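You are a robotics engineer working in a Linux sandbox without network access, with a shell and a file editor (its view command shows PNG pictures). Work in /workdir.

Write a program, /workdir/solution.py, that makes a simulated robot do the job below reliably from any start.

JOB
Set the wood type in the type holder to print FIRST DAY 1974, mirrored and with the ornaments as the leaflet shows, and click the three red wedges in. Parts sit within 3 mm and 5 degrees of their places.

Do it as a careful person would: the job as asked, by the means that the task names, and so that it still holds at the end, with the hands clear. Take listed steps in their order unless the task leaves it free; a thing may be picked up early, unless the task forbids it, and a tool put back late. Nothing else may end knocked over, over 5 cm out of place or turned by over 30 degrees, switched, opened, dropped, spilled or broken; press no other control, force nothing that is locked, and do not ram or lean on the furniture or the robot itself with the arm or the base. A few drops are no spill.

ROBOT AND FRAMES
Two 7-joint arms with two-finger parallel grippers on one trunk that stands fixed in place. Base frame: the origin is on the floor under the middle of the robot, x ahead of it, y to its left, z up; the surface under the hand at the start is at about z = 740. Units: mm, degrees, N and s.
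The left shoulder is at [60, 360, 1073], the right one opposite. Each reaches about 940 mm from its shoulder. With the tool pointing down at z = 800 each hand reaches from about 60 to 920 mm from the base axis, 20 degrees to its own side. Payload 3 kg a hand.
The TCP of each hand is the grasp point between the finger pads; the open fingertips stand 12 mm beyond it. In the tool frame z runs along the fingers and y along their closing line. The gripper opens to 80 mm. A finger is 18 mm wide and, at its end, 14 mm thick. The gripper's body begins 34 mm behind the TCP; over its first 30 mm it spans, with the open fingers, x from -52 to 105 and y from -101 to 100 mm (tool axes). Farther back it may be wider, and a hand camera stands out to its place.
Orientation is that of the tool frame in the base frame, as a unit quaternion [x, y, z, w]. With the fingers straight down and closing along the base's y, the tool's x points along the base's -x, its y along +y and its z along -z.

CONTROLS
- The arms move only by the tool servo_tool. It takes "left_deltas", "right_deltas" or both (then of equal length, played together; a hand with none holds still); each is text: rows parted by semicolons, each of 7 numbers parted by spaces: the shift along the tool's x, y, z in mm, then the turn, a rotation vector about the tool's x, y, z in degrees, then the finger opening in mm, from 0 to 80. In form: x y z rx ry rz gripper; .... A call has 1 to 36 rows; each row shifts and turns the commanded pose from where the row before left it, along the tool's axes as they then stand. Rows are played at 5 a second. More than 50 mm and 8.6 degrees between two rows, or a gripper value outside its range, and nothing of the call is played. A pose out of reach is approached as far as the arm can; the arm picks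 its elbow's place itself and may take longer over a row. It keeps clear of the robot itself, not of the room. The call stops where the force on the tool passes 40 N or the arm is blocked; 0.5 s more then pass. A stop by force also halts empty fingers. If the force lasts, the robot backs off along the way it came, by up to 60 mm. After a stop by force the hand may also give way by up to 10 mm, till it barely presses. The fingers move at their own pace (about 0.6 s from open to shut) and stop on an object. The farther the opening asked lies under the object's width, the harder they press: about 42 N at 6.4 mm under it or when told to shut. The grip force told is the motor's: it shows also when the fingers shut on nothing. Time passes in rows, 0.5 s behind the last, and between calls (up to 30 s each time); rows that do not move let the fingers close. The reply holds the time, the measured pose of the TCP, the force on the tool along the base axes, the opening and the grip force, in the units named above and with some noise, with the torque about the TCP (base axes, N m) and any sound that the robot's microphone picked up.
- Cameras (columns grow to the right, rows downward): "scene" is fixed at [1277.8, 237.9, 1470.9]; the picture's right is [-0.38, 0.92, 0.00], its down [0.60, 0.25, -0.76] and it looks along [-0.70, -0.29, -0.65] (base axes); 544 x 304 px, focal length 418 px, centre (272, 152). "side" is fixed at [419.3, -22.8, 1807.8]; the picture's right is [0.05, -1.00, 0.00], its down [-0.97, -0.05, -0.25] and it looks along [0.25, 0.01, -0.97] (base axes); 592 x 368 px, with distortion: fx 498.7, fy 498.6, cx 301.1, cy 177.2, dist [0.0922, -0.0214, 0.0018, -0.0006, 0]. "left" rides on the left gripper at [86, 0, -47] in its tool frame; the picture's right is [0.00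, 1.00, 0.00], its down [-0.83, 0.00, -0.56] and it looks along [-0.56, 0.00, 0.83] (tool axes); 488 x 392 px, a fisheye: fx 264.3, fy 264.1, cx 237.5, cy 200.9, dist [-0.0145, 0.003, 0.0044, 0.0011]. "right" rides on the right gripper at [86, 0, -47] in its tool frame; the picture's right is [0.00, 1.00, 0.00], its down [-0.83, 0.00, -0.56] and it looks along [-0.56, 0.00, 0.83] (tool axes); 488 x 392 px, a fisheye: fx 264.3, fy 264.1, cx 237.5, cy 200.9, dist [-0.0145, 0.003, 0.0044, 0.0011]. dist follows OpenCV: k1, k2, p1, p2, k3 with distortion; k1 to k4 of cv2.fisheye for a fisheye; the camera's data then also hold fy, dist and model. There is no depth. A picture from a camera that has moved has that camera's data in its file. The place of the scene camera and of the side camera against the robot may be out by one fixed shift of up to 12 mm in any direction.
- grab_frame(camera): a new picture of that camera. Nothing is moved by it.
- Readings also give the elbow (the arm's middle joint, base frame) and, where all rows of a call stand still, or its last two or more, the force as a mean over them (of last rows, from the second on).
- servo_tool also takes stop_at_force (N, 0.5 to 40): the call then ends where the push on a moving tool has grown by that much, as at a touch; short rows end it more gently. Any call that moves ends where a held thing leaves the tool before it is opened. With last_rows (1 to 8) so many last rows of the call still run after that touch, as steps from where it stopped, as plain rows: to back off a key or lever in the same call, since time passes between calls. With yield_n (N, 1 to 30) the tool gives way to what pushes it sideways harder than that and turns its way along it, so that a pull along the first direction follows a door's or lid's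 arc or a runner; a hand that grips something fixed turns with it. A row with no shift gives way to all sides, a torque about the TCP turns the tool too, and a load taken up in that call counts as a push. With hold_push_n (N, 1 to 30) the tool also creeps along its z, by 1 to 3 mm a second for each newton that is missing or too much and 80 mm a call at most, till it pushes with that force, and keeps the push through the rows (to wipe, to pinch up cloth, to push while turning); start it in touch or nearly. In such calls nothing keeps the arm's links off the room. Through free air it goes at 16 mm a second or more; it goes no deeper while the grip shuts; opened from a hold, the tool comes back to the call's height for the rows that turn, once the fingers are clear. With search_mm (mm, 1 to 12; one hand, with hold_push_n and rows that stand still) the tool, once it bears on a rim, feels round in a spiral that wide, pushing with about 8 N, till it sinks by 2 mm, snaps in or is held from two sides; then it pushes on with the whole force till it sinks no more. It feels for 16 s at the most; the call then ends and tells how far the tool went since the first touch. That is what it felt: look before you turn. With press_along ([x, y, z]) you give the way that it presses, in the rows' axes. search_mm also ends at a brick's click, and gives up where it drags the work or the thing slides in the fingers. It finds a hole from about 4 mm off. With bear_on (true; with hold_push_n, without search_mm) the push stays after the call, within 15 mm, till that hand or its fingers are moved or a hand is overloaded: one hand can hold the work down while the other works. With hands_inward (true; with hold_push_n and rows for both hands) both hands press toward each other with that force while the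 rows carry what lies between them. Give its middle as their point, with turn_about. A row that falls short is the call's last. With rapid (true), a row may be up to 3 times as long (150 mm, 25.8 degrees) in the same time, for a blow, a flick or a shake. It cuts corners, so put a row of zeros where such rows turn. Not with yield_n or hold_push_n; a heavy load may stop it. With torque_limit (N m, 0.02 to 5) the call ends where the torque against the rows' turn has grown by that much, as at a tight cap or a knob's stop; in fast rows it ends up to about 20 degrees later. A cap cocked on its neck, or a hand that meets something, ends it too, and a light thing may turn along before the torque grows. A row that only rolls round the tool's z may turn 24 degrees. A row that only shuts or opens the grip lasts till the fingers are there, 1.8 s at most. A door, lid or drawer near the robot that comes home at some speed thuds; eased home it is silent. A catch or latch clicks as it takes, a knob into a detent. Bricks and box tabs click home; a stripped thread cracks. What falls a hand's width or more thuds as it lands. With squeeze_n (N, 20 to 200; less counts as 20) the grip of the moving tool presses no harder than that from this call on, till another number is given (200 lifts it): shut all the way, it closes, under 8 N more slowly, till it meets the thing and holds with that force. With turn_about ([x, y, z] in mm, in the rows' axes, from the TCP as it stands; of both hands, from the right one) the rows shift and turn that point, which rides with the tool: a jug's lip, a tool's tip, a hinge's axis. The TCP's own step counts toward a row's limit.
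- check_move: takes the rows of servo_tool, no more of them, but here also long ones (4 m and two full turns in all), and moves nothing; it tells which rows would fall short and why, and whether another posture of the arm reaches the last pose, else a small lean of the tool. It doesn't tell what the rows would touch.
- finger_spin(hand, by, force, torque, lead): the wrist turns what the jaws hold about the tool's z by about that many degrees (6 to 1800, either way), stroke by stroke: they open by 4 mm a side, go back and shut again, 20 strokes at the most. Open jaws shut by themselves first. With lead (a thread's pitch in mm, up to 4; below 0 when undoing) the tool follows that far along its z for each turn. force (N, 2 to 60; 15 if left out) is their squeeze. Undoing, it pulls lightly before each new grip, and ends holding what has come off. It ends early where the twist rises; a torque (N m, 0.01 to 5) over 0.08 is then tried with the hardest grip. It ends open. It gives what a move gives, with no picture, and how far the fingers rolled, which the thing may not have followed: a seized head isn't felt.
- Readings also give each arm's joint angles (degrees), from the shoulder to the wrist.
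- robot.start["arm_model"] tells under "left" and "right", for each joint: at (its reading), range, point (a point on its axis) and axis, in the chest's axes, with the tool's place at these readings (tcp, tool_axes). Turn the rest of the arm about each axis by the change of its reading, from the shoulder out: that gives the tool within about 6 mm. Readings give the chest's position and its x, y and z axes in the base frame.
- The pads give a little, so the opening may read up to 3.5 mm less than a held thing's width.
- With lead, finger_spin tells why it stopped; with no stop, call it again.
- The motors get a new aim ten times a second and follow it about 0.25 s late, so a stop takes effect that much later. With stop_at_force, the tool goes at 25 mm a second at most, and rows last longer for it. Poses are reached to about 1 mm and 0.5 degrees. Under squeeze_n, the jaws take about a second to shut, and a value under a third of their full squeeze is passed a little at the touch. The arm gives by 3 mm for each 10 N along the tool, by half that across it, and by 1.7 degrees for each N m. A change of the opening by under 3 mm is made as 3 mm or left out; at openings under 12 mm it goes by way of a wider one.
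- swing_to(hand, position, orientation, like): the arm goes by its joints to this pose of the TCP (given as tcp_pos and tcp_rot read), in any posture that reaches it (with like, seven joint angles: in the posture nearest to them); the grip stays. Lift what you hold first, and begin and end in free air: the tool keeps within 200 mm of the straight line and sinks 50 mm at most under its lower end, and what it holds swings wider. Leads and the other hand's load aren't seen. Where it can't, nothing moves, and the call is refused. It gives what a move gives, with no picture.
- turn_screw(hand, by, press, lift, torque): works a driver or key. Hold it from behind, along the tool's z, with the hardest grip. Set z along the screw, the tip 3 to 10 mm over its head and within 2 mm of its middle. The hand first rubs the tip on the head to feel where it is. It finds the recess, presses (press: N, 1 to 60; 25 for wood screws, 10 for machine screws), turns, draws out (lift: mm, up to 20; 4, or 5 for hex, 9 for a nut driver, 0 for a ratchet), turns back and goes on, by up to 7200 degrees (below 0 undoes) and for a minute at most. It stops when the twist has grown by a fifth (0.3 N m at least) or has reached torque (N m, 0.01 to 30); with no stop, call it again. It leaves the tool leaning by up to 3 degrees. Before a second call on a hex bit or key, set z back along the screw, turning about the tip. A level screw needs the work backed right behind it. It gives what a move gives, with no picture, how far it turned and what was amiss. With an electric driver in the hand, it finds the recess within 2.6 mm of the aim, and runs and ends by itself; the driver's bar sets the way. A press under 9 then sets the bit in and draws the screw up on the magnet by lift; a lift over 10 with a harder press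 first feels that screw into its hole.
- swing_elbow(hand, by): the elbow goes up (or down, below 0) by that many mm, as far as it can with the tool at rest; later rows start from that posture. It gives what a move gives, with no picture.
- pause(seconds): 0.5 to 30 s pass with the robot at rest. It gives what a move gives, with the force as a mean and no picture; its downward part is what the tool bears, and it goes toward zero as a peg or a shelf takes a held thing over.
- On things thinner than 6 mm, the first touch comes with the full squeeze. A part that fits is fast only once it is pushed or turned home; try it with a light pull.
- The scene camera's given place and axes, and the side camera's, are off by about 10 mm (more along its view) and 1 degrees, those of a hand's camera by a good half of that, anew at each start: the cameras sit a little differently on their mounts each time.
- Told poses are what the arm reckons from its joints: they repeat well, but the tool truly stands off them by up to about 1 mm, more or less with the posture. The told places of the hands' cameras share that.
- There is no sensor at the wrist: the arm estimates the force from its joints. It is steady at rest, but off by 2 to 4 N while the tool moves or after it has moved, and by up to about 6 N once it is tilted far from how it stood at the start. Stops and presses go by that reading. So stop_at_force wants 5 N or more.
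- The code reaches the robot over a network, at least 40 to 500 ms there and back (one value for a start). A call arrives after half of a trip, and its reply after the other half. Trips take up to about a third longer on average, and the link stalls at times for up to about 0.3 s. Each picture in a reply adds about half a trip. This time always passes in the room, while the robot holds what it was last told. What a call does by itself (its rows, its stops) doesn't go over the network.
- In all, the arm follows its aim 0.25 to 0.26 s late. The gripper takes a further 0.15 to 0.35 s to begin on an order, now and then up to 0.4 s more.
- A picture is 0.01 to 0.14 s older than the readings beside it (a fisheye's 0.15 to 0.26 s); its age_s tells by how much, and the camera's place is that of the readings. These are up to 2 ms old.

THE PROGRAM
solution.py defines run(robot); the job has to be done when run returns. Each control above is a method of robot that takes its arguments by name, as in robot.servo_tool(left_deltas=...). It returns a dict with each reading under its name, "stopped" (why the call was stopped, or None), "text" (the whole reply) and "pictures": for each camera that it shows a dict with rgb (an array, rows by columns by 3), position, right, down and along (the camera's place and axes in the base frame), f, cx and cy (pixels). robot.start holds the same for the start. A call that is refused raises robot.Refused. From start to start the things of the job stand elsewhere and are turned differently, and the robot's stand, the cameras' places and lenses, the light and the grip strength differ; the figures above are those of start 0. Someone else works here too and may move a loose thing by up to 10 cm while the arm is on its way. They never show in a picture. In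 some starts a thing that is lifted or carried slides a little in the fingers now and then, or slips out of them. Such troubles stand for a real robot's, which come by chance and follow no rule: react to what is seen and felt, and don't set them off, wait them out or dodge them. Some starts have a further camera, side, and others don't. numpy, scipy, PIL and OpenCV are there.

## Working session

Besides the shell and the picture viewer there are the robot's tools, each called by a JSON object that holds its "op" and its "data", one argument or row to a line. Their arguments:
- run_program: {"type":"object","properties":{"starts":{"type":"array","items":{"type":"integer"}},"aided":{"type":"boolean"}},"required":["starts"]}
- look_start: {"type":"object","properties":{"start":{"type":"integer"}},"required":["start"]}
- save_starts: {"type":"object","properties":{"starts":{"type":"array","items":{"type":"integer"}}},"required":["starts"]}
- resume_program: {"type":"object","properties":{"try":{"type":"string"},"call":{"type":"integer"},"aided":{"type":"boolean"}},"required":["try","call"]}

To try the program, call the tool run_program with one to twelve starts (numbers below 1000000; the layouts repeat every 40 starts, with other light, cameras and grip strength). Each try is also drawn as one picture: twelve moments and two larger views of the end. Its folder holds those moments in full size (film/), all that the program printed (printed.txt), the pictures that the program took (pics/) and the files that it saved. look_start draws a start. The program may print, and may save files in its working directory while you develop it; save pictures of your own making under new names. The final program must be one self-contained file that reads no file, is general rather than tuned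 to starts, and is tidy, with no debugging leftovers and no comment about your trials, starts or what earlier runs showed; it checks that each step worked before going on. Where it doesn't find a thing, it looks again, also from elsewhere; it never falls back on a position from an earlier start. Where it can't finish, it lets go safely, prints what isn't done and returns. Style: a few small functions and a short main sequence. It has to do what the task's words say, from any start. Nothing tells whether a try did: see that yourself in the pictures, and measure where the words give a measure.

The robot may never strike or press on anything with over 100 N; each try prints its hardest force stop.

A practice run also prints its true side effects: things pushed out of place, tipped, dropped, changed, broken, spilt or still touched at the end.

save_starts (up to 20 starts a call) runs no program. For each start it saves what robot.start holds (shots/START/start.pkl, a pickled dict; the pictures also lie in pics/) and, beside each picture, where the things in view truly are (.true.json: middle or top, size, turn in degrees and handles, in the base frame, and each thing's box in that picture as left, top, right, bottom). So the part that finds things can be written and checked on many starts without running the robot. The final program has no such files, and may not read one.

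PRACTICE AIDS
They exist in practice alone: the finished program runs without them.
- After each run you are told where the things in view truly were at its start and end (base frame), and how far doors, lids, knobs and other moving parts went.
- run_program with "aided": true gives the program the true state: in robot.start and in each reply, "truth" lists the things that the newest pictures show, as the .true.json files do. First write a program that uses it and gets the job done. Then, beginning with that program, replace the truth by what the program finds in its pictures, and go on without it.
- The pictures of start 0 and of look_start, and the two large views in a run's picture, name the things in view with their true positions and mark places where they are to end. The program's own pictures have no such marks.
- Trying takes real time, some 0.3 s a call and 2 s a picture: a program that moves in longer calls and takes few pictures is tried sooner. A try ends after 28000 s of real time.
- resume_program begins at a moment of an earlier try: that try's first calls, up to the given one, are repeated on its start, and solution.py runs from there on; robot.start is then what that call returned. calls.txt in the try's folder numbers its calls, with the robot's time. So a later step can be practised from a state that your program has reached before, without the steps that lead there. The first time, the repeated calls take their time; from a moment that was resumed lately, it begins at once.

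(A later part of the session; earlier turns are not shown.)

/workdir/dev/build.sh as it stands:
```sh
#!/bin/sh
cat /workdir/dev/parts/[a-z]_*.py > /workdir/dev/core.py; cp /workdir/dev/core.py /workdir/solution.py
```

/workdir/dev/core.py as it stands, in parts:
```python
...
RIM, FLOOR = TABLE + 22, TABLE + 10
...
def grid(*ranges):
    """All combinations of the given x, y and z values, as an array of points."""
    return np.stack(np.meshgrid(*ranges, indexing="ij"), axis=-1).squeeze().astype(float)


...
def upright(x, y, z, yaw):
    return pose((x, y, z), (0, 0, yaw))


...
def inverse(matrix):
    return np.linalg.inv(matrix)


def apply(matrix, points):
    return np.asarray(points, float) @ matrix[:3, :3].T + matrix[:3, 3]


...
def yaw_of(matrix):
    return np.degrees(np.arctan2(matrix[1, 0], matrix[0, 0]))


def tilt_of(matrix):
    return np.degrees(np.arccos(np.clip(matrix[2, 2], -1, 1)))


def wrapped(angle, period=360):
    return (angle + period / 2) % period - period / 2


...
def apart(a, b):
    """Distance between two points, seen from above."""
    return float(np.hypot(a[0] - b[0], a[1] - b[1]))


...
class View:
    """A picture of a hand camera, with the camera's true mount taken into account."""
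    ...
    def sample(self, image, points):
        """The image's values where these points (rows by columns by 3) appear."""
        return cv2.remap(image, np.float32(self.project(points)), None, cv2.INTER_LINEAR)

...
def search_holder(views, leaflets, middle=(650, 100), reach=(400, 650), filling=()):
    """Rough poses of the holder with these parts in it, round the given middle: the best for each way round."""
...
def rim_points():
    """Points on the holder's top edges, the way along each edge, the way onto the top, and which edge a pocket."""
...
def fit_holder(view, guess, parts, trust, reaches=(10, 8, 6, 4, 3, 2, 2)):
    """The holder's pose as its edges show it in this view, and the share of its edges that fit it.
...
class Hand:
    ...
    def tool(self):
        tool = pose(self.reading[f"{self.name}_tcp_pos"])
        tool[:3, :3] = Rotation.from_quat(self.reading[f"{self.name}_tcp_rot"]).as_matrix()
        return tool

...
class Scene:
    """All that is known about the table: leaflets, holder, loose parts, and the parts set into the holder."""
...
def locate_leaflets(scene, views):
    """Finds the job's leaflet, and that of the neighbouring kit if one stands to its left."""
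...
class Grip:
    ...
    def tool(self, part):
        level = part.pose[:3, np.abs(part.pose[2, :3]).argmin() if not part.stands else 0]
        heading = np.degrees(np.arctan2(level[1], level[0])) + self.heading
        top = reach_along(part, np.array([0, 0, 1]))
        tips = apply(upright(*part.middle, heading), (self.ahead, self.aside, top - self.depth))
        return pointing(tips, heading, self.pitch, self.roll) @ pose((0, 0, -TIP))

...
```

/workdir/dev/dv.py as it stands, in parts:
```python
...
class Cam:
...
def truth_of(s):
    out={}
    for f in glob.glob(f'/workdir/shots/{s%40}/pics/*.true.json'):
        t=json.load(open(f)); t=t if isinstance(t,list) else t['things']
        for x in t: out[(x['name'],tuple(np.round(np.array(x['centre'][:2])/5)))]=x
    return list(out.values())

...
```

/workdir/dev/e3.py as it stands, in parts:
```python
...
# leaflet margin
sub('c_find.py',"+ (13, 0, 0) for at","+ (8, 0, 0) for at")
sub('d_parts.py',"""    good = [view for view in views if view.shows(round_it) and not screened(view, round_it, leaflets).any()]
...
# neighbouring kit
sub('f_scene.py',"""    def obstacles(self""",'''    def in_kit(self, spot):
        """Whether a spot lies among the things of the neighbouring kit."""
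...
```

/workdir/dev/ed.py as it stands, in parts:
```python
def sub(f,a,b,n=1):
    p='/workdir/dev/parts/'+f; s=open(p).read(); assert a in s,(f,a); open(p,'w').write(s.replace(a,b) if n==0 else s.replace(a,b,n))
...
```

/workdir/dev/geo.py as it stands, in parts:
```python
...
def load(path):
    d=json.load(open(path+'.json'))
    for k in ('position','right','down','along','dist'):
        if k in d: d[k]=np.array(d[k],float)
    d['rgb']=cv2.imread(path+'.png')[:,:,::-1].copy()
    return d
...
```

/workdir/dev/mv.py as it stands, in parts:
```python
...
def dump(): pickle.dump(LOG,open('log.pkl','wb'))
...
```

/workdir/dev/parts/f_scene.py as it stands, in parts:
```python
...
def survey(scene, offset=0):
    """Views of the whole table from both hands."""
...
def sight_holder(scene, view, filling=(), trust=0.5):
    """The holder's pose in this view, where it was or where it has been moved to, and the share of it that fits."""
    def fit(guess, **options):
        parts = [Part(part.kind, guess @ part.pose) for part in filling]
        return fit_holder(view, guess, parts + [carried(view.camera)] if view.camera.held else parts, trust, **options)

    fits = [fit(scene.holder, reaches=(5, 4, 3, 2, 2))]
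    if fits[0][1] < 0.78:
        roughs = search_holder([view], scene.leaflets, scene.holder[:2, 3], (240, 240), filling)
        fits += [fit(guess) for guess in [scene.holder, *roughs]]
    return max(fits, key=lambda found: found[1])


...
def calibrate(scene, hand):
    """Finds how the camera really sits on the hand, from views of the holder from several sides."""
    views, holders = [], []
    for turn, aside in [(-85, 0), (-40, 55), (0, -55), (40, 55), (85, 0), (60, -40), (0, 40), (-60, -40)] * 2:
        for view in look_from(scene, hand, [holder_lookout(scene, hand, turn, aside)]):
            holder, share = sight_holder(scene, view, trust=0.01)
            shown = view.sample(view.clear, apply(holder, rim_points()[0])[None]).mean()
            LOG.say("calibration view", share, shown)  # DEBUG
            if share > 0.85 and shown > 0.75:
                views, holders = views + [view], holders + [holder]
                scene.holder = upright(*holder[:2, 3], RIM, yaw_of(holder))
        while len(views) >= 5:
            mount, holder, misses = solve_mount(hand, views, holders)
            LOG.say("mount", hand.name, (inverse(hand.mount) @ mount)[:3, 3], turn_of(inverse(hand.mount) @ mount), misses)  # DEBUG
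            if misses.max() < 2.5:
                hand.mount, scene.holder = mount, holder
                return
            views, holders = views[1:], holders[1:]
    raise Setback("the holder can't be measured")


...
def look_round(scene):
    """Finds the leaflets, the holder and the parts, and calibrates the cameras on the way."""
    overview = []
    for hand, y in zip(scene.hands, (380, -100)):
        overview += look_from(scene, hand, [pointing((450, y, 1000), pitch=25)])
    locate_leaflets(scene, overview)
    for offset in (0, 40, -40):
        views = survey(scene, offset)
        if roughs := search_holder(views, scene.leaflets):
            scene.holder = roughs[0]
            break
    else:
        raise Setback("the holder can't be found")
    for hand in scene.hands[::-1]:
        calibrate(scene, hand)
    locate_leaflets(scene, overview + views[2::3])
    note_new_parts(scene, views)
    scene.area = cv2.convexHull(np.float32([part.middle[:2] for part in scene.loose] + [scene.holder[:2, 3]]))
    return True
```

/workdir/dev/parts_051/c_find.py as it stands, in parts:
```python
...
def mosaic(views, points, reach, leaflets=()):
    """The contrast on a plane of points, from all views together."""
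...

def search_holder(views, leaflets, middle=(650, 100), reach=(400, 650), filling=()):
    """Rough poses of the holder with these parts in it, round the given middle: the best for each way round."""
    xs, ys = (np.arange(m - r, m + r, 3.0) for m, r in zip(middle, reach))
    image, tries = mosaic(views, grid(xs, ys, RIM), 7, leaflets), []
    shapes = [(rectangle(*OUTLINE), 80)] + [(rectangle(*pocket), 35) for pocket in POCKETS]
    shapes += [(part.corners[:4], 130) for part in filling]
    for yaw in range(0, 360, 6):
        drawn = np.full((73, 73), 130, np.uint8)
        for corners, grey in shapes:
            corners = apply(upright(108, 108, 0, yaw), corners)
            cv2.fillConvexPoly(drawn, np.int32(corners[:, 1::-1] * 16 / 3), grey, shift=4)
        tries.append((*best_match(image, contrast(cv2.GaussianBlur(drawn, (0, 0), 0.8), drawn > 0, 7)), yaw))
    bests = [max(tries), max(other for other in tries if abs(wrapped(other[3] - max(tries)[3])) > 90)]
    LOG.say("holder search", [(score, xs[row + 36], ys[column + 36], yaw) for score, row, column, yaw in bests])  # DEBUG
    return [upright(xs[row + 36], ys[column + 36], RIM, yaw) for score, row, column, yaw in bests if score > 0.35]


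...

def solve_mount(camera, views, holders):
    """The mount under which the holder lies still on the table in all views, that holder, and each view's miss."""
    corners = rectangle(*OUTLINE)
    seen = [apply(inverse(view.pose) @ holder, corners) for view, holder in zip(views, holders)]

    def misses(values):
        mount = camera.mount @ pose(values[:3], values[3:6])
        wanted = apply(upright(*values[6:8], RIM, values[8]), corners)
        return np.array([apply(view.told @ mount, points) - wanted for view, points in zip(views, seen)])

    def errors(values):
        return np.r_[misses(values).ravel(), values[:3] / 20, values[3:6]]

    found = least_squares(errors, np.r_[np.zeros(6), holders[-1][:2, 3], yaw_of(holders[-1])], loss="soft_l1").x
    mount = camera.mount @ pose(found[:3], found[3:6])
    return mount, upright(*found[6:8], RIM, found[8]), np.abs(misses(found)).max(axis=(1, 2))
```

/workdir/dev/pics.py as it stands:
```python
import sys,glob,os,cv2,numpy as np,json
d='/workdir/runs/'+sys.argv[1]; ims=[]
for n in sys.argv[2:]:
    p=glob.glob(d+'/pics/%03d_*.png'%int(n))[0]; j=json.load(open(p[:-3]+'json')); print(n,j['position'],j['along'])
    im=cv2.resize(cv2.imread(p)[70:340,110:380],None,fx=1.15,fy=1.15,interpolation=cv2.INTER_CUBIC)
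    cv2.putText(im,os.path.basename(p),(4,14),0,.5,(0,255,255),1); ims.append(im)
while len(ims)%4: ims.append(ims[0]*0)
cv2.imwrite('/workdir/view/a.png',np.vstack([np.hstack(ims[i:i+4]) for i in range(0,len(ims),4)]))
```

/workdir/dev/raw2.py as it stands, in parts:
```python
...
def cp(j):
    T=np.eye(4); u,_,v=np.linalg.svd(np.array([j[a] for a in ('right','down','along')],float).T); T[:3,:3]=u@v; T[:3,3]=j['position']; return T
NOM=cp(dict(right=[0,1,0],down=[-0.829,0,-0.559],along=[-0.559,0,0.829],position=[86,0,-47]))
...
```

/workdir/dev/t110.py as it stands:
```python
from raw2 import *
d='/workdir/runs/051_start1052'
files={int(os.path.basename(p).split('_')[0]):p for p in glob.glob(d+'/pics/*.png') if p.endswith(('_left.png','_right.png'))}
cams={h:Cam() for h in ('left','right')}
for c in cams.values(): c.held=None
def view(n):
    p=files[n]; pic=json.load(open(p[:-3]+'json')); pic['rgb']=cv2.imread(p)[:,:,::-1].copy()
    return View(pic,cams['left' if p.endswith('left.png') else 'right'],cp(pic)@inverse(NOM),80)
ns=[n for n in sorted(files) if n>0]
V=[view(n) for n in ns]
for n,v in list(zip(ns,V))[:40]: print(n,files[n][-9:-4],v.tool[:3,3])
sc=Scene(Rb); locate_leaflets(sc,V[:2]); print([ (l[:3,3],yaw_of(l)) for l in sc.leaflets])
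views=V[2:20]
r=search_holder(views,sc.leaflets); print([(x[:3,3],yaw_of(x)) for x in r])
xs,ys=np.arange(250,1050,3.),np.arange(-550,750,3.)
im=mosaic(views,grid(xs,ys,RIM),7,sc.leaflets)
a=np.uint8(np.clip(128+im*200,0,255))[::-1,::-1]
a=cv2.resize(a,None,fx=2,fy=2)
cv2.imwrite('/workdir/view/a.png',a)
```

View /workdir/view/a.png

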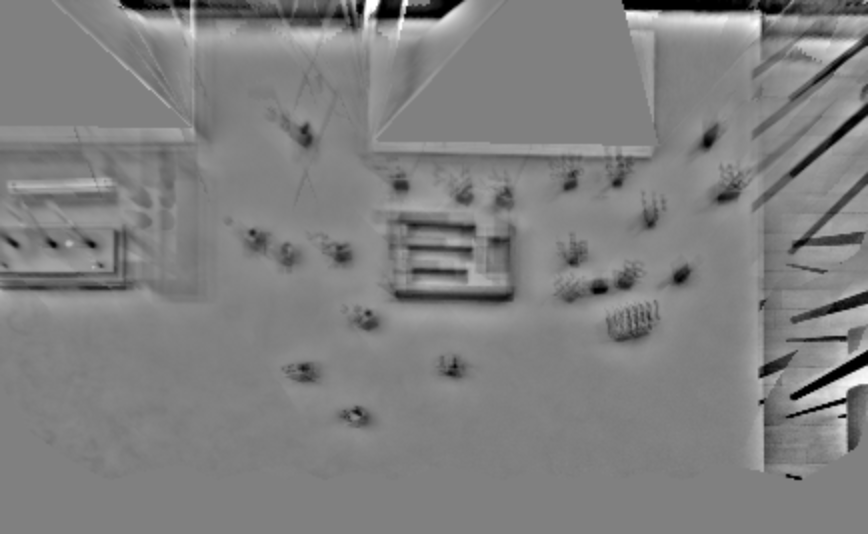

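```bash
cd /workdir/dev; python pics.py 051_start1052 27 30 32 51 54 56; cat >> t110.py <<'EOF'
H=upright(659,68,RIM,88)
for n,v in zip(ns[2:20],views):
    shown=v.sample(v.clear, apply(H, rim_points()[0])[None]).mean()
    h,s=fit_holder(v,H,[],0.01); print(n,round(shown,2),round(s,2),h[:3,3],yaw_of(h))
EOF
python t110.py | tail -18; ls /workdir/shots | wc -l; ls /workdir/runs | wc -l
```

```text
27 [384.9, 131.0, 958.0] [0.5624, -0.0005, -0.8268]
30 [529.1, 131.7, 957.6] [0.5626, -0.0005, -0.8267]
32 [673.3, 131.7, 957.3] [0.5623, -0.0007, -0.8269]
51 [382.8, 30.4, 958.4] [0.5674, 0.002, -0.8234]
54 [529.3, 29.9, 957.0] [0.5618, 0.0041, -0.8272]
56 [656.8, 20.8, 958.3] [0.5587, -0.0019, -0.8293]
12 0.7 0.94 [659.72  73.09 770.9 ] 87.53550855193097
15 0.11 0.0 [659.  68. 762.] 88.0
17 0.0 0.0 [659.  68. 762.] 88.0
20 0.4 0.99 [665.37  68.88 770.18] 87.67335077715717
22 0.88 0.98 [664.57  68.54 768.09] 87.95170844668634
25 0.65 0.98 [663.28  69.02 768.68] 87.9854515399985
27 0.89 0.99 [666.3   67.11 766.44] 87.88324132431394
30 1.0 0.97 [666.3   68.16 767.02] 87.91283101483477
32 0.72 0.95 [666.34  68.94 767.69] 87.99071038352614
36 0.87 0.86 [653.65  66.67 783.37] 88.55337530302191
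39 0.22 0.3 [705.43  96.44 737.74] 67.49105322923751
41 0.0 0.0 [659.  68. 762.] 88.0
44 0.45 0.97 [656.11  65.77 781.69] 88.92906203734441
46 0.99 0.98 [655.78  65.97 782.04] 88.91546351651971
49 0.71 0.97 [654.51  66.47 782.16] 88.94919444894428
51 1.0 0.7 [646.53  69.35 763.29] 93.46176775914229
54 1.0 0.99 [657.5   65.92 780.99] 88.83460643924874
56 0.84 0.99 [657.74  64.73 781.41] 88.93550490413345
43
148
```

View /workdir/view/a.png

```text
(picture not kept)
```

```bash
cd /workdir/dev; python pics.py 051_start1052 27 30 32 46 54 56 >/dev/null; cp /workdir/view/a.png /workdir/view/b.png; ls /workdir/runs | tr '\n' ' '
```

```text
003_start3 004_start0 005_start0 006_start0 007_start0 008_start12 008_start16 008_start32 008_start33 008_start5 010_start12 011_start12 012_start12 013_start12 014_start12 015_start12 016_start18 016_start29 016_start33 016_start8 017_start12 017_start8 018_start12 019_start12 020_start11 020_start3 020_start33 020_start7 021_start3 021_start33 022_start3 023_start3 024_start0 024_start11 024_start16 024_start3 025_start16 026_start3 027_start3 028_start0 028_start11 028_start16 028_start21 028_start36 028_start6 029_start10 029_start12 030_start13 030_start25 030_start29 030_start39 031_start41 031_start42 032_start124 032_start129 032_start134 032_start135 032_start137 032_start42 033_start124 033_start137 034_start139 034_start140 034_start142 034_start143 034_start144 034_start146 035_start144 036_start144 037_start144 038_start144 039_start139 040_start144 041_start147 041_start148 041_start150 041_start186 042_start151 042_start154 042_start155 042_start157 042_start158 042_start161 042_start162 042_start184 043_start1001 043_start1002 043_start1003 043_start1004 043_start1005 043_start1006 043_start1007 043_start1008 043_start1009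 043_start1010 044_start1002 044_start1005 045_start1011 045_start1012 045_start1013 045_start1014 045_start1015 045_start1016 045_start1017 045_start1018 046_start1019 046_start1020 046_start1021 046_start1022 046_start1023 046_start1024 046_start1025 046_start1026 046_start1027 046_start1028 047_start1029 047_start1030 047_start1031 047_start1032 047_start1033 047_start1034 047_start1035 047_start1036 047_start1037 047_start1038 047_start1039 047_start1040 048_start1040 049_start223 049_start229 049_start236 049_start240 050_start221 050_start226 050_start228 050_start233 051_start1041 051_start1042 051_start1043 051_start1044 051_start1045 051_start1046 051_start1047 051_start1048 051_start1049 051_start1050 051_start1051 051_start1052 
```

View /workdir/view/b.png

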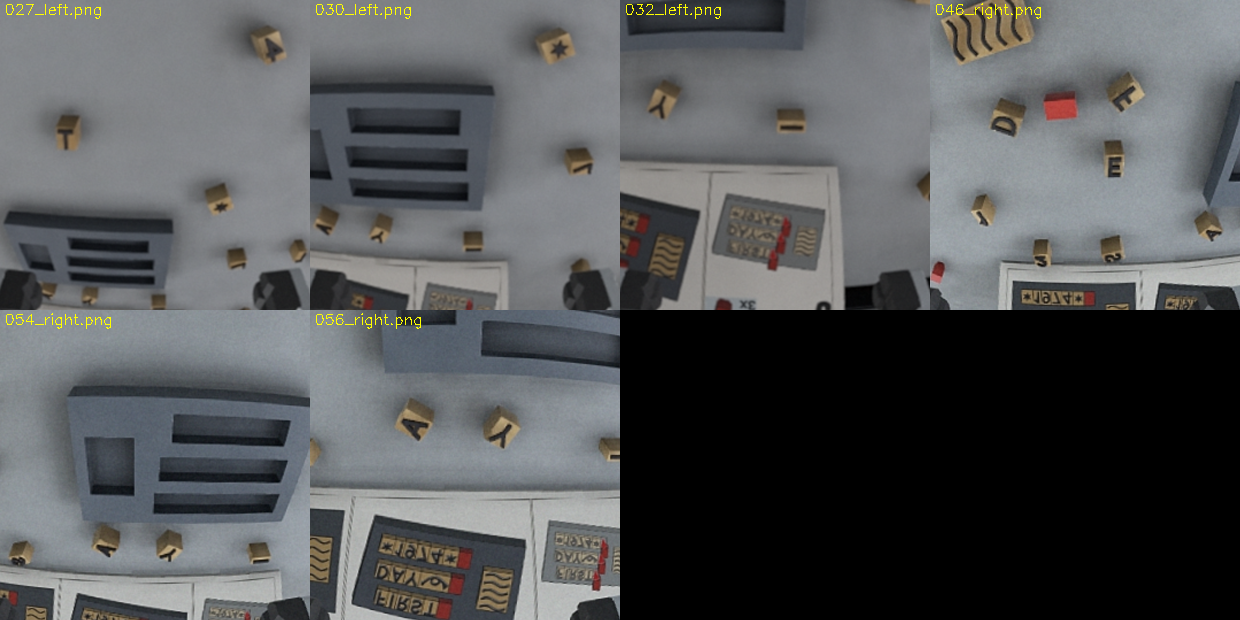

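```bash
cd /workdir/dev; nproc; cat > t111.py <<'EOF'
from raw2 import *
from multiprocessing import Pool
import re
cv2.setNumThreads(1)
def holder_truth(s):
    return [x for x in truth_of(s) if x['name']=='type holder'][0]
def job(d):
    s=int(d.split('start')[1])
    files={int(os.path.basename(p).split('_')[0]):p for p in glob.glob(d+'/pics/*.png') if p.endswith(('_left.png','_right.png'))}
    cams={h:Cam() for h in ('left','right')}
    for c in cams.values(): c.held=None
    def view(n):
        p=files[n]; pic=json.load(open(p[:-3]+'json')); pic['rgb']=cv2.imread(p)[:,:,::-1].copy()
        return View(pic,cams['left' if p.endswith('left.png') else 'right'],cp(pic)@inverse(NOM),80)
    ns=[n for n in sorted(files) if n>0][:20]
    V=[view(n) for n in ns]
    if len(V)<20 or abs(V[0].tool[2,3]-1000)>8: return d,None
    sc=Scene(Rb); locate_leaflets(sc,V[:2])
    views=[v for v in V[2:] if abs(v.tool[2,3]-910)<6]
    t=holder_truth(s); T=upright(*t['centre'][:2],RIM,t.get('yaw',t.get('turn',0)))
    t0=time.process_time(); out=[]
    for k,v in enumerate(views):
        for g in search_holder([v],sc.leaflets):
            h,share=fit_holder(v,g,[],0.01)
            shown=v.sample(v.clear,apply(h,rim_points()[0])[None]).mean()
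            out.append((share,shown,apart(h[:3,3],T[:3,3]),wrapped(yaw_of(h)-yaw_of(T)),h[2,3]-RIM,tilt_of(h),k))
    return d,(np.array(out),time.process_time()-t0,len(sc.leaflets))
if __name__=='__main__':
    print(holder_truth(12))
    ds=[d for d in sorted(glob.glob('/workdir/runs/*')) if int(os.path.basename(d)[:3])>=28]
    seen=set(); ds=[d for d in ds[::-1] if not (d.split('start')[1] in seen or seen.add(d.split('start')[1]))]
    with Pool(os.cpu_count()) as p: R=p.map(job,ds,1)
    pickle.dump(R,open('t111.pkl','wb'))
EOF
time timeout 560 python t111.py
```

```text
2
{'name': 'type holder', 'centre': [659.0, 68.0, 751.0], 'size': [176.0, 112.0, 22.0], 'yaw': 88.0, 'tilt': 0, 'foot_top_z': [740.0, 762.0], 'box': [70, 115, 193, 193]}
real	5m16.071s
user	10m4.975s
sys	0m14.968s
```

```bash
cd /workdir/dev; python - <<'EOF'
import pickle, numpy as np, os
np.set_printoptions(precision=2,suppress=True,linewidth=160)
R=pickle.load(open('t111.pkl','rb'))
rows=[]
for d,r in R:
    if r is None: print(d,'skipped'); continue
    o,t,nl=r
    good=(o[:,2]<25)&(abs(o[:,3])<6); sc=o[:,0]*o[:,1]
    rows.append((sc[good].max(initial=0),sc[~good].max(initial=0),(good&(o[:,0]>.85)&(o[:,1]>.75)).sum(),(~good&(o[:,0]>.85)&(o[:,1]>.75)).sum(),o[~good,0].max(initial=0),t,nl,int(d.split('start')[1])))
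rows=np.array(rows); print(len(rows))
print(rows[np.argsort(rows[:,0])[:8]]); print(rows[np.argsort(-rows[:,1])[:8]]); print(rows[np.argsort(rows[:,2])[:8]]); print(rows[:,5].mean())
print(rows[rows[:,7]==1052])
zs=[ (np.abs(o[(o[:,2]<25)&(abs(o[:,3])<6)&(o[:,0]>.85),4]).max(),d[-14:]) for d,r in R if r for o in [r[0]]]
print(sorted(zs)[-8:])
EOF
```

```text
/workdir/runs/040_start144 skipped
/workdir/runs/039_start139 skipped
95
[[   0.94    0.7    10.      0.      0.85    7.84    2.   1002.  ]
 [   0.94    0.72    9.      0.      0.78    5.3     2.     42.  ]
 [   0.96    0.69    8.      0.      0.8     4.59    2.   1029.  ]
 [   0.97    0.71   10.      0.      0.84    8.68    2.   1042.  ]
 [   0.97    0.65    3.      0.      0.65    5.14    2.     13.  ]
 [   0.97    0.68    7.      0.      0.86    5.72    2.    229.  ]
 [   0.97    0.71    7.      0.      0.75    5.95    2.   1010.  ]
 [   0.98    0.65    9.      0.      0.87    6.37    2.   1009.  ]]
[[   0.99    0.81    7.      0.      0.81    5.58    2.   1033.  ]
 [   0.99    0.78    9.      0.      0.89    6.49    2.   1045.  ]
 [   1.      0.74    6.      0.      0.79    4.82    2.    124.  ]
 [   1.      0.74    8.      0.      0.78    5.14    2.   1030.  ]
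 [   1.      0.73    7.      0.      0.79    5.74    2.   1004.  ]
 [   0.99    0.73    9.      0.      0.86    5.4     2.      0.  ]
 [   1.      0.72   10.      0.      0.82    5.1     2.    137.  ]
 [   0.94    0.72    9.      0.      0.78    5.3     2.     42.  ]]
[[   0.98    0.65    3.      0.      0.65    4.47    2.   1013.  ]
 [   0.97    0.65    3.      0.      0.65    5.14    2.     13.  ]
 [   1.      0.74    6.      0.      0.79    4.82    2.    124.  ]
 [   0.99    0.63    6.      0.      0.71    5.27    2.   1011.  ]
 [   0.98    0.58    6.      0.      0.68    4.85    2.     12.  ]
 [   0.99    0.64    6.      0.      0.82    5.97    2.     25.  ]
 [   0.98    0.65    7.      0.      0.71    4.62    2.   1050.  ]
 [   0.99    0.64    7.      0.      0.79    5.48    2.    228.  ]]
5.5756415629894756
[[   0.99    0.69    9.      1.      0.91    5.8     2.   1052.  ]]
[(np.float64(14.518850992497391), '/051_start1050'), (np.float64(14.608749048158188), '/046_start1021'), (np.float64(14.906197711799223), 's/049_start236'), (np.float64(16.424381799376988), 's/049_start240'), (np.float64(18.063330270590654), '/044_start1005'), (np.float64(20.090328386493297), '/043_start1008'), (np.float64(20.34597363228636), '/051_start1045'), (np.float64(21.37261993513937), '/051_start1052')]
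```

```bash
cd /workdir/dev; python - <<'EOF'
from ed import *
sub('c_find.py','''def search_holder(views, leaflets, middle=(650, 100), reach=(400, 650), filling=()):''','''def search_holder(view, leaflets, middle=(650, 100), reach=(400, 650), filling=()):''')
sub('c_find.py','''mosaic(views, grid(xs, ys, RIM), 7, leaflets), []''','''mosaic([view], grid(xs, ys, RIM), 7, leaflets), []''')
sub('c_find.py','''def solve_mount(''','''def rim_shown(view, holder):
    """The share of the holder's edges that lie in the view."""
    return float(view.sample(view.clear, apply(holder, rim_points()[0])[None]).mean())


def laid_flat(holder):
    return upright(*holder[:2, 3], RIM, yaw_of(holder))


def find_holder(views, leaflets):
    """The holder's pose from the view that shows most of its edges where they should be, or None."""
    most, best = 0.82, None
    for view in views:
        for holder, share in (fit_holder(view, guess, [], 0.01) for guess in search_holder(view, leaflets)):
            if (found := share * rim_shown(view, holder)) > most:
                most, best = found, laid_flat(holder)
    return best


def solve_mount(''')
sub('f_scene.py','search_holder([view], scene.leaflets','search_holder(view, scene.leaflets')
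sub('f_scene.py','''            shown = view.sample(view.clear, apply(holder, rim_points()[0])[None]).mean()
            LOG.say("calibration view", share, shown)  # DEBUG
            if share > 0.85 and shown > 0.75:
                views, holders = views + [view], holders + [holder]
                scene.holder = upright(*holder[:2, 3], RIM, yaw_of(holder))
''','''            LOG.say("calibration view", share, rim_shown(view, holder))  # DEBUG
            if share > 0.85 and rim_shown(view, holder) > 0.75:
                views, holders, scene.holder = views + [view], holders + [holder], laid_flat(holder)
''')
sub('f_scene.py','''        views = survey(scene, offset)
        if roughs := search_holder(views, scene.leaflets):
            scene.holder = roughs[0]
            break
''','''        scene.holder = find_holder(views := survey(scene, offset), scene.leaflets)
        if scene.holder is not None:
            break
''')
EOF
grep -n search_holder parts/*.py; head -c 1500 /workdir/runs/051_start1047/calls.txt; grep -n -i 'short' /workdir/runs/051_start1047/calls.txt | head
```

```text
parts/c_find.py:71:def search_holder(view, leaflets, middle=(650, 100), reach=(400, 650), filling=()):
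parts/c_find.py:175:        for holder, share in (fit_holder(view, guess, [], 0.01) for guess in search_holder(view, leaflets)):
parts/f_scene.py:160:        roughs = search_holder(view, scene.leaflets, scene.holder[:2, 3], (240, 240), filling)
1 3.4 s servo_tool
2 5.3 s servo_tool
3 5.5 s grab_frame
4 7.2 s servo_tool
5 11.1 s servo_tool
6 11.4 s grab_frame
7 14.9 s servo_tool
8 16.8 s servo_tool
9 17.0 s grab_frame
10 19.0 s servo_tool
11 19.1 s grab_frame
12 21.1 s servo_tool
13 21.3 s grab_frame
14 23.2 s servo_tool
15 23.4 s grab_frame
16 25.4 s servo_tool
17 25.5 s grab_frame
18 27.5 s servo_tool
19 27.7 s grab_frame
20 29.7 s servo_tool
21 29.9 s grab_frame
22 31.8 s servo_tool
23 32.0 s grab_frame
24 34.0 s servo_tool
25 34.2 s grab_frame
26 37.9 s servo_tool
27 40.2 s servo_tool
28 40.3 s grab_frame
29 42.3 s servo_tool
30 42.5 s grab_frame
31 44.4 s servo_tool
32 44.6 s grab_frame
33 46.6 s servo_tool
34 46.7 s grab_frame
35 49.5 s servo_tool
36 49.6 s grab_frame
37 51.7 s servo_tool
38 51.9 s grab_frame
39 53.9 s servo_tool
40 54.0 s grab_frame
41 56.0 s servo_tool
42 56.1 s grab_frame
43 58.0 s servo_tool
44 58.1 s grab_frame
45 61.6 s servo_tool
46 61.8 s grab_frame
47 64.2 s servo_tool
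48 64.4 s grab_frame
49 66.6 s servo_tool
50 66.8 s grab_frame
51 69.0 s servo_tool
52 69.2 s grab_frame
53 71.6 s servo_tool
54 71.8 s grab_frame
55 76.0 s servo_tool
56 80.1 s servo_tool
57 80.2 s grab_frame
58 82.7 s servo_tool
59 82.9 s grab_frame
60 85.3 s servo_tool
61 85.5 s grab_frame
62 87.7 s servo_tool
63 87.8 s grab_frame
64 90.3 s servo_tool
65 90.4 s grab_frame
66 124.5 s servo_tool
67 124.7 s check_move
68 128.0 s servo_tool
69 128.2 s grab_frame
70 132.1 s servo_tool
71 132.2 s grab_frame
72 136.0 s servo
```

```bash
cd /workdir/dev; sh build.sh; python unused.py; cat rep.sh; cat dbg.py | head -60
```

```text
def run
undefined set()
longest [(27, 'fit_holder'), (21, 'rim_in_view'), (21, 'find_leaflet'), (19, 'suspects'), (19, 'recognise'), (19, '__init__')]
#!/bin/sh
cd /workdir/runs
for d in $1_*; do echo "== $d"; grep -h " seat " $d/debug.txt | sed 's/.*seat \([^ ]*\) \[ *\([^ ]*\) .*/\1:\2/' | tr '\n' ' '; echo
grep -h "slid to" $d/debug.txt | awk '{printf "%s/%s ",$4,$6}'; echo
grep -h "SETBACK\|RIM\|SHORT\|examined\|put down\|final\|DRAG\|UNTWIST\|DROP\|GONE" $d/debug.txt | cut -c1-110 | head -${2:-25}; grep -c "heard: snap" $d/debug.txt; tail -1 $d/debug.txt | cut -c1-6; done; date
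import numpy as np, pickle, time, sys
np.set_printoptions(precision=2,suppress=True,linewidth=200)
class Log:
    def __init__(s): s.on=False; s.views=[]; s.t0=time.time(); s.scene=None; s.f=None
    def start(s,scene): s.on=True; s.scene=scene; s.f=open('debug.txt','w'); s.v=open('views.pkl','wb'); s.n=0
    def say(s,*a):
        if s.on: print('%4d'%(time.time()-s.t0),*[('%.2f'%x if isinstance(x,(float,np.floating)) else x) for x in a],file=s.f,flush=True)
    def view(s,v):
        if not s.on: return
        sc=s.scene; h=v.camera
        pickle.dump(dict(n=s.n,hand=h.name,pic={k:x for k,x in v.picture.items() if k!='rgb'},tool=v.tool,opening=v.opening,mount=h.mount,balance=h.balance,mounts={x.name:x.mount for x in sc.hands},balances={x.name:x.balance for x in sc.hands},
            held=h.held and (h.held.kind,h.held.pose),holder=sc.holder,leaflets=sc.leaflets,area=sc.area,loose=[(p.kind,p.pose,p.misfit) for p in sc.loose],set=[(p.kind,p.pose) for p in sc.set]),s.v); s.v.flush()
        s.say('view',s.n,h.name,'elbow',h.reading.get(h.name+'_elbow')); s.n+=1
    def move(s,h,target,opt):
        if not s.on: return
        r=h.reading; extra=[l for l in r['text'].split('\n') if not l.startswith(('left','right','chest','t:'))]
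        s.say('  move',h.name[0],target[:3,3],'hd %.0f'%h.heading(target),'err',h.tool[:3,3]-target[:3,3],'w %.1f'%h.width,'F',np.array(r[h.name+'_force']),'t',r['t'],opt or '',extra or '')
    def part(s,tag,p):
        if s.on: s.say(tag,p.kind,p.middle,'yaw %.1f'%np.degrees(np.arctan2(p.pose[1,0],p.pose[0,0])),'up %.2f'%p.pose[2,2],'misfit',p.misfit)
    def holder(s,sc,h,share):
        if s.on: s.say('holder',h[:3,3],'yaw %.2f'%np.degrees(np.arctan2(h[1,0],h[0,0])),'tilt',np.degrees(h[2,:2]),'share',share)
LOG=Log()
```

{"op": "run_program", "data": {
  "starts": [1052,1047,1049,1050]
}}

```text
start 1052: the program ran to its end; ended at 1128 s after 481 calls; force stops 0; side effects: none; picture: runs/052_start1052/film.png
truly, at the start (base frame, mm): type holder middle [659.0, 68.0, 751.0], turned 88.0 degrees; letter f type middle [610.0, -105.0, 752.0], turned -139.0 degrees; letter i type middle [775.0, 149.0, 752.0], turned 0.0 degrees; letter r type middle [488.0, 292.0, 752.0], turned 10.0 degrees; letter s type middle [778.0, -103.0, 752.0], turned -160.0 degrees; letter t type middle [497.0, 68.0, 752.0], turned 85.0 degrees; letter d type middle [628.0, -187.0, 752.0], turned -24.0 degrees; letter a type middle [750.0, -7.0, 752.0], turned 146.0 degrees; letter y type middle [756.0, 54.0, 752.0], turned -122.0 degrees; post horn type middle [764.0, -341.0, 752.0], turned -84.0 degrees; star type middle [689.0, 371.0, 752.0], turned -121.0 degrees; figure one type middle [723.0, -224.0, 752.0], turned -73.0 degrees; figure nine type middle [845.0, 294.0, 752.0], turned 60.0 degrees; figure seven type middle [669.0, 238.0, 752.0], turned 5.0 degrees; figure four type middle [423.0, 215.0, 752.0], turned 117.0 degrees; star type middle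 [569.0, 198.0, 752.0], turned 27.0 degrees
truly, at the end (base frame, mm): type holder middle [659.0, 68.0, 751.0], turned 88.0 degrees; letter f type middle [627.0, 126.0, 762.0], turned 88.0 degrees; letter i type middle [626.0, 115.0, 762.0], turned -92.0 degrees; letter r type middle [626.0, 102.0, 762.0], turned 88.0 degrees; letter s type middle [626.0, 87.0, 762.0], turned -92.0 degrees; letter t type middle [626.0, 72.0, 762.0], turned 88.0 degrees; letter d type middle [660.0, 132.0, 762.0], turned 88.0 degrees; letter a type middle [660.0, 115.0, 762.0], turned 89.0 degrees; letter y type middle [659.0, 98.0, 762.0], turned 89.0 degrees; post horn type middle [659.0, 73.0, 762.0], turned 88.0 degrees; star type middle [694.0, 133.0, 762.0], turned 89.0 degrees; figure one type middle [694.0, 120.0, 762.0], turned 88.0 degrees; figure nine type middle [693.0, 107.0, 762.0], turned 88.0 degrees; figure seven type middle [693.0, 93.0, 762.0], turned 88.0 degrees; figure four type middle [692.0, 76.0, 762.0], turned 88.0 degrees; star type middle [692.0, 60.0, 762.0], turned -92.0 degrees
The type is set and the three wedges have clicked in.

start 1047: the program ran to its end; ended at 930 s after 509 calls; force stops 0; side effects: none; picture: runs/052_start1047/film.png
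truly, at the start (base frame, mm): type holder middle [702.0, -17.0, 751.0], turned 93.0 degrees; letter f type middle [586.0, -158.0, 752.0], turned -65.0 degrees; letter i type middle [502.0, 25.0, 752.0], turned 93.0 degrees; letter r type middle [481.0, 318.0, 752.0], turned 69.0 degrees; letter s type middle [491.0, -208.0, 752.0], turned -80.0 degrees; letter t type middle [777.0, 228.0, 752.0], turned 31.0 degrees; letter d type middle [729.0, -164.0, 752.0], turned -11.0 degrees; letter a type middle [571.0, 2.0, 752.0], turned -17.0 degrees; letter y type middle [567.0, 91.0, 752.0], turned 156.0 degrees; post horn type middle [641.0, -199.0, 752.0], turned 149.0 degrees; star type middle [563.0, 178.0, 752.0], turned 158.0 degrees; figure one type middle [786.0, -140.0, 752.0], turned 175.0 degrees; figure nine type middle [742.0, 366.0, 752.0], turned -108.0 degrees; figure seven type middle [615.0, 59.0, 752.0], turned -81.0 degrees; figure four type middle [617.0, 113.0, 752.0], turned 167.0 degrees; star type middle [733.0, 158.0, 752.0], turned -93.0 degrees
truly, at the end (base frame, mm): type holder middle [702.0, -17.0, 751.0], turned 93.0 degrees; letter f type middle [666.0, 40.0, 762.0], turned 93.0 degrees; letter i type middle [666.0, 28.0, 762.0], turned 93.0 degrees; letter r type middle [668.0, 16.0, 762.0], turned 93.0 degrees; letter s type middle [668.0, 1.0, 762.0], turned -87.0 degrees; letter t type middle [669.0, -14.0, 762.0], turned 93.0 degrees; letter d type middle [699.0, 47.0, 762.0], turned 93.0 degrees; letter a type middle [700.0, 30.0, 762.0], turned 93.0 degrees; letter y type middle [701.0, 14.0, 762.0], turned 93.0 degrees; post horn type middle [702.0, -12.0, 762.0], turned 93.0 degrees; star type middle [736.0, -20.0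, 762.0], turned 93.0 degrees; figure one type middle [733.0, 37.0, 762.0], turned 93.0 degrees; figure nine type middle [734.0, 25.0, 762.0], turned 93.0 degrees; figure seven type middle [734.0, 11.0, 762.0], turned 93.0 degrees; figure four type middle [735.0, -4.0, 762.0], turned 93.0 degrees; star type middle [732.0, 51.0, 762.0], turned -87.0 degrees
While setting the R: the arm falls short.
While setting the R: the arm falls short.
The type is set and the three wedges have clicked in.

start 1049: the program ran to its end; ended at 974 s after 519 calls; force stops 0; side effects: none; picture: runs/052_start1049/film.png
truly, at the start (base frame, mm): type holder middle [676.0, -19.0, 751.0], turned -93.0 degrees; letter f type middle [525.0, -327.0, 752.0], turned 116.0 degrees; letter i type middle [580.0, 59.0, 752.0], turned 143.0 degrees; letter r type middle [709.0, 257.0, 752.0], turned -141.0 degrees; letter s type middle [660.0, -270.0, 752.0], turned 83.0 degrees; letter t type middle [668.0, 174.0, 752.0], turned 176.0 degrees; letter d type middle [536.0, -85.0, 752.0], turned -35.0 degrees; letter a type middle [517.0, -138.0, 752.0], turned -124.0 degrees; letter y type middle [626.0, 163.0, 752.0], turned 146.0 degrees; post horn type middle [752.0, -274.0, 752.0], turned 8.0 degrees; star type middle [498.0, 162.0, 752.0], turned -106.0 degrees; figure one type middle [570.0, -127.0, 752.0], turned 159.0 degrees; figure nine type middle [650.0, 362.0, 752.0], turned -50.0 degrees; figure seven type middle [851.0, 261.0, 752.0], turned 5.0 degrees; figure four type middle [505.0, 197.0, 752.0], turned 89.0 degrees; star type middle [731.0, 151.0, 752.0], turned -115.0 degrees
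truly, at the end (base frame, mm): type holder middle [676.0, -19.0, 751.0], turned -93.0 degrees; letter f type middle [707.0, -78.0, 762.0], turned -93.0 degrees; letter i type middle [708.0, -67.0, 762.0], turned -93.0 degrees; letter r type middle [708.0, -54.0, 762.0], turned -93.0 degrees; letter s type middle [709.0, -40.0, 762.0], turned 87.0 degrees; letter t type middle [710.0, -25.0, 762.0], turned -93.0 degrees; letter d type middle [673.0, -82.0, 762.0], turned -93.0 degrees; letter a type middle [674.0, -66.0, 762.0], turned -93.0 degrees; letter y type middle [675.0, -49.0, 762.0], turned -93.0 degrees; post horn type middle [676.0, -24.0, 762.0], turned -93.0 degrees; star type middle [639.0, -83.0, 762.0], turned -93.0 degrees; figure one type middle [640.0, -70.0, 762.0], turned -93.0 degrees; figure nine type middle [641.0, -57.0, 762.0], turned -93.0 degrees; figure seven type middle [642.0, -43.0, 762.0], turned -93.0 degrees; figure four type middle [642.0, -28.0, 762.0], turned -93.0 degrees; star type middle [643.0, -11.0, 762.0], turned -92.0 degrees
While setting the 1: the 1 has slipped out of the fingers.
The type is set and the three wedges have clicked in.

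start 1050: the program ran to its end; ended at 921 s after 512 calls; force stops 0; side effects: none; picture: runs/052_start1050/film.png
truly, at the start (base frame, mm): type holder middle [656.0, 15.0, 751.0], turned -169.0 degrees; letter f type middle [705.0, -348.0, 752.0], turned -156.0 degrees; letter i type middle [610.0, 122.0, 752.0], turned -139.0 degrees; letter r type middle [648.0, 116.0, 752.0], turned 13.0 degrees; letter s type middle [655.0, -314.0, 752.0], turned 95.0 degrees; letter t type middle [614.0, -84.0, 752.0], turned 91.0 degrees; letter d type middle [604.0, -237.0, 752.0], turned -163.0 degrees; letter a type middle [679.0, -274.0, 752.0], turned -14.0 degrees; letter y type middle [786.0, 326.0, 752.0], turned 18.0 degrees; post horn type middle [791.0, -18.0, 752.0], turned -19.0 degrees; star type middle [658.0, 319.0, 752.0], turned -99.0 degrees; figure one type middle [552.0, -302.0, 752.0], turned -77.0 degrees; figure nine type middle [510.0, 308.0, 752.0], turned 144.0 degrees; figure seven type middle [689.0, 234.0, 752.0], turned -146.0 degrees; figure four type middle [847.0, 334.0, 752.0], turned -62.0 degrees; star type middle [744.0, 118.0, 752.0], turned -148.0 degrees
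truly, at the end (base frame, mm): type holder middle [656.0, 15.0, 751.0], turned -169.0 degrees; letter f type middle [605.0, -29.0, 762.0], turned -169.0 degrees; letter i type middle [617.0, -27.0, 762.0], turned -169.0 degrees; letter r type middle [629.0, -25.0, 762.0], turned -169.0 degrees; letter s type middle [644.0, -22.0, 762.0], turned 11.0 degrees; letter t type middle [658.0, -18.0, 762.0], turned -169.0 degrees; letter d type middle [593.0, 3.0, 762.0], turned -169.0 degrees; letter a type middle [610.0, 6.0, 762.0], turned -169.0 degrees; letter y type middle [626.0, 9.0, 762.0], turned -169.0 degrees; post horn type middle [650.0, 14.0, 762.0], turned -169.0 degrees; star type middle [656.0, 49.0, 762.0], turned -169.0 degrees; figure one type middle [598.0, 38.0, 762.0], turned -169.0 degrees; figure nine type middle [610.0, 40.0, 762.0], turned -169.0 degrees; figure seven type middle [624.0, 43.0, 762.0], turned -169.0 degrees; figure four type middle [639.0, 46.0, 762.0], turned -170.0 degrees; star type middle [584.0, 35.0, 762.0], turned -169.0 degrees
While setting the I: the arm falls short.
While setting the I: the arm falls short.
The type is set and the three wedges have clicked in.
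```

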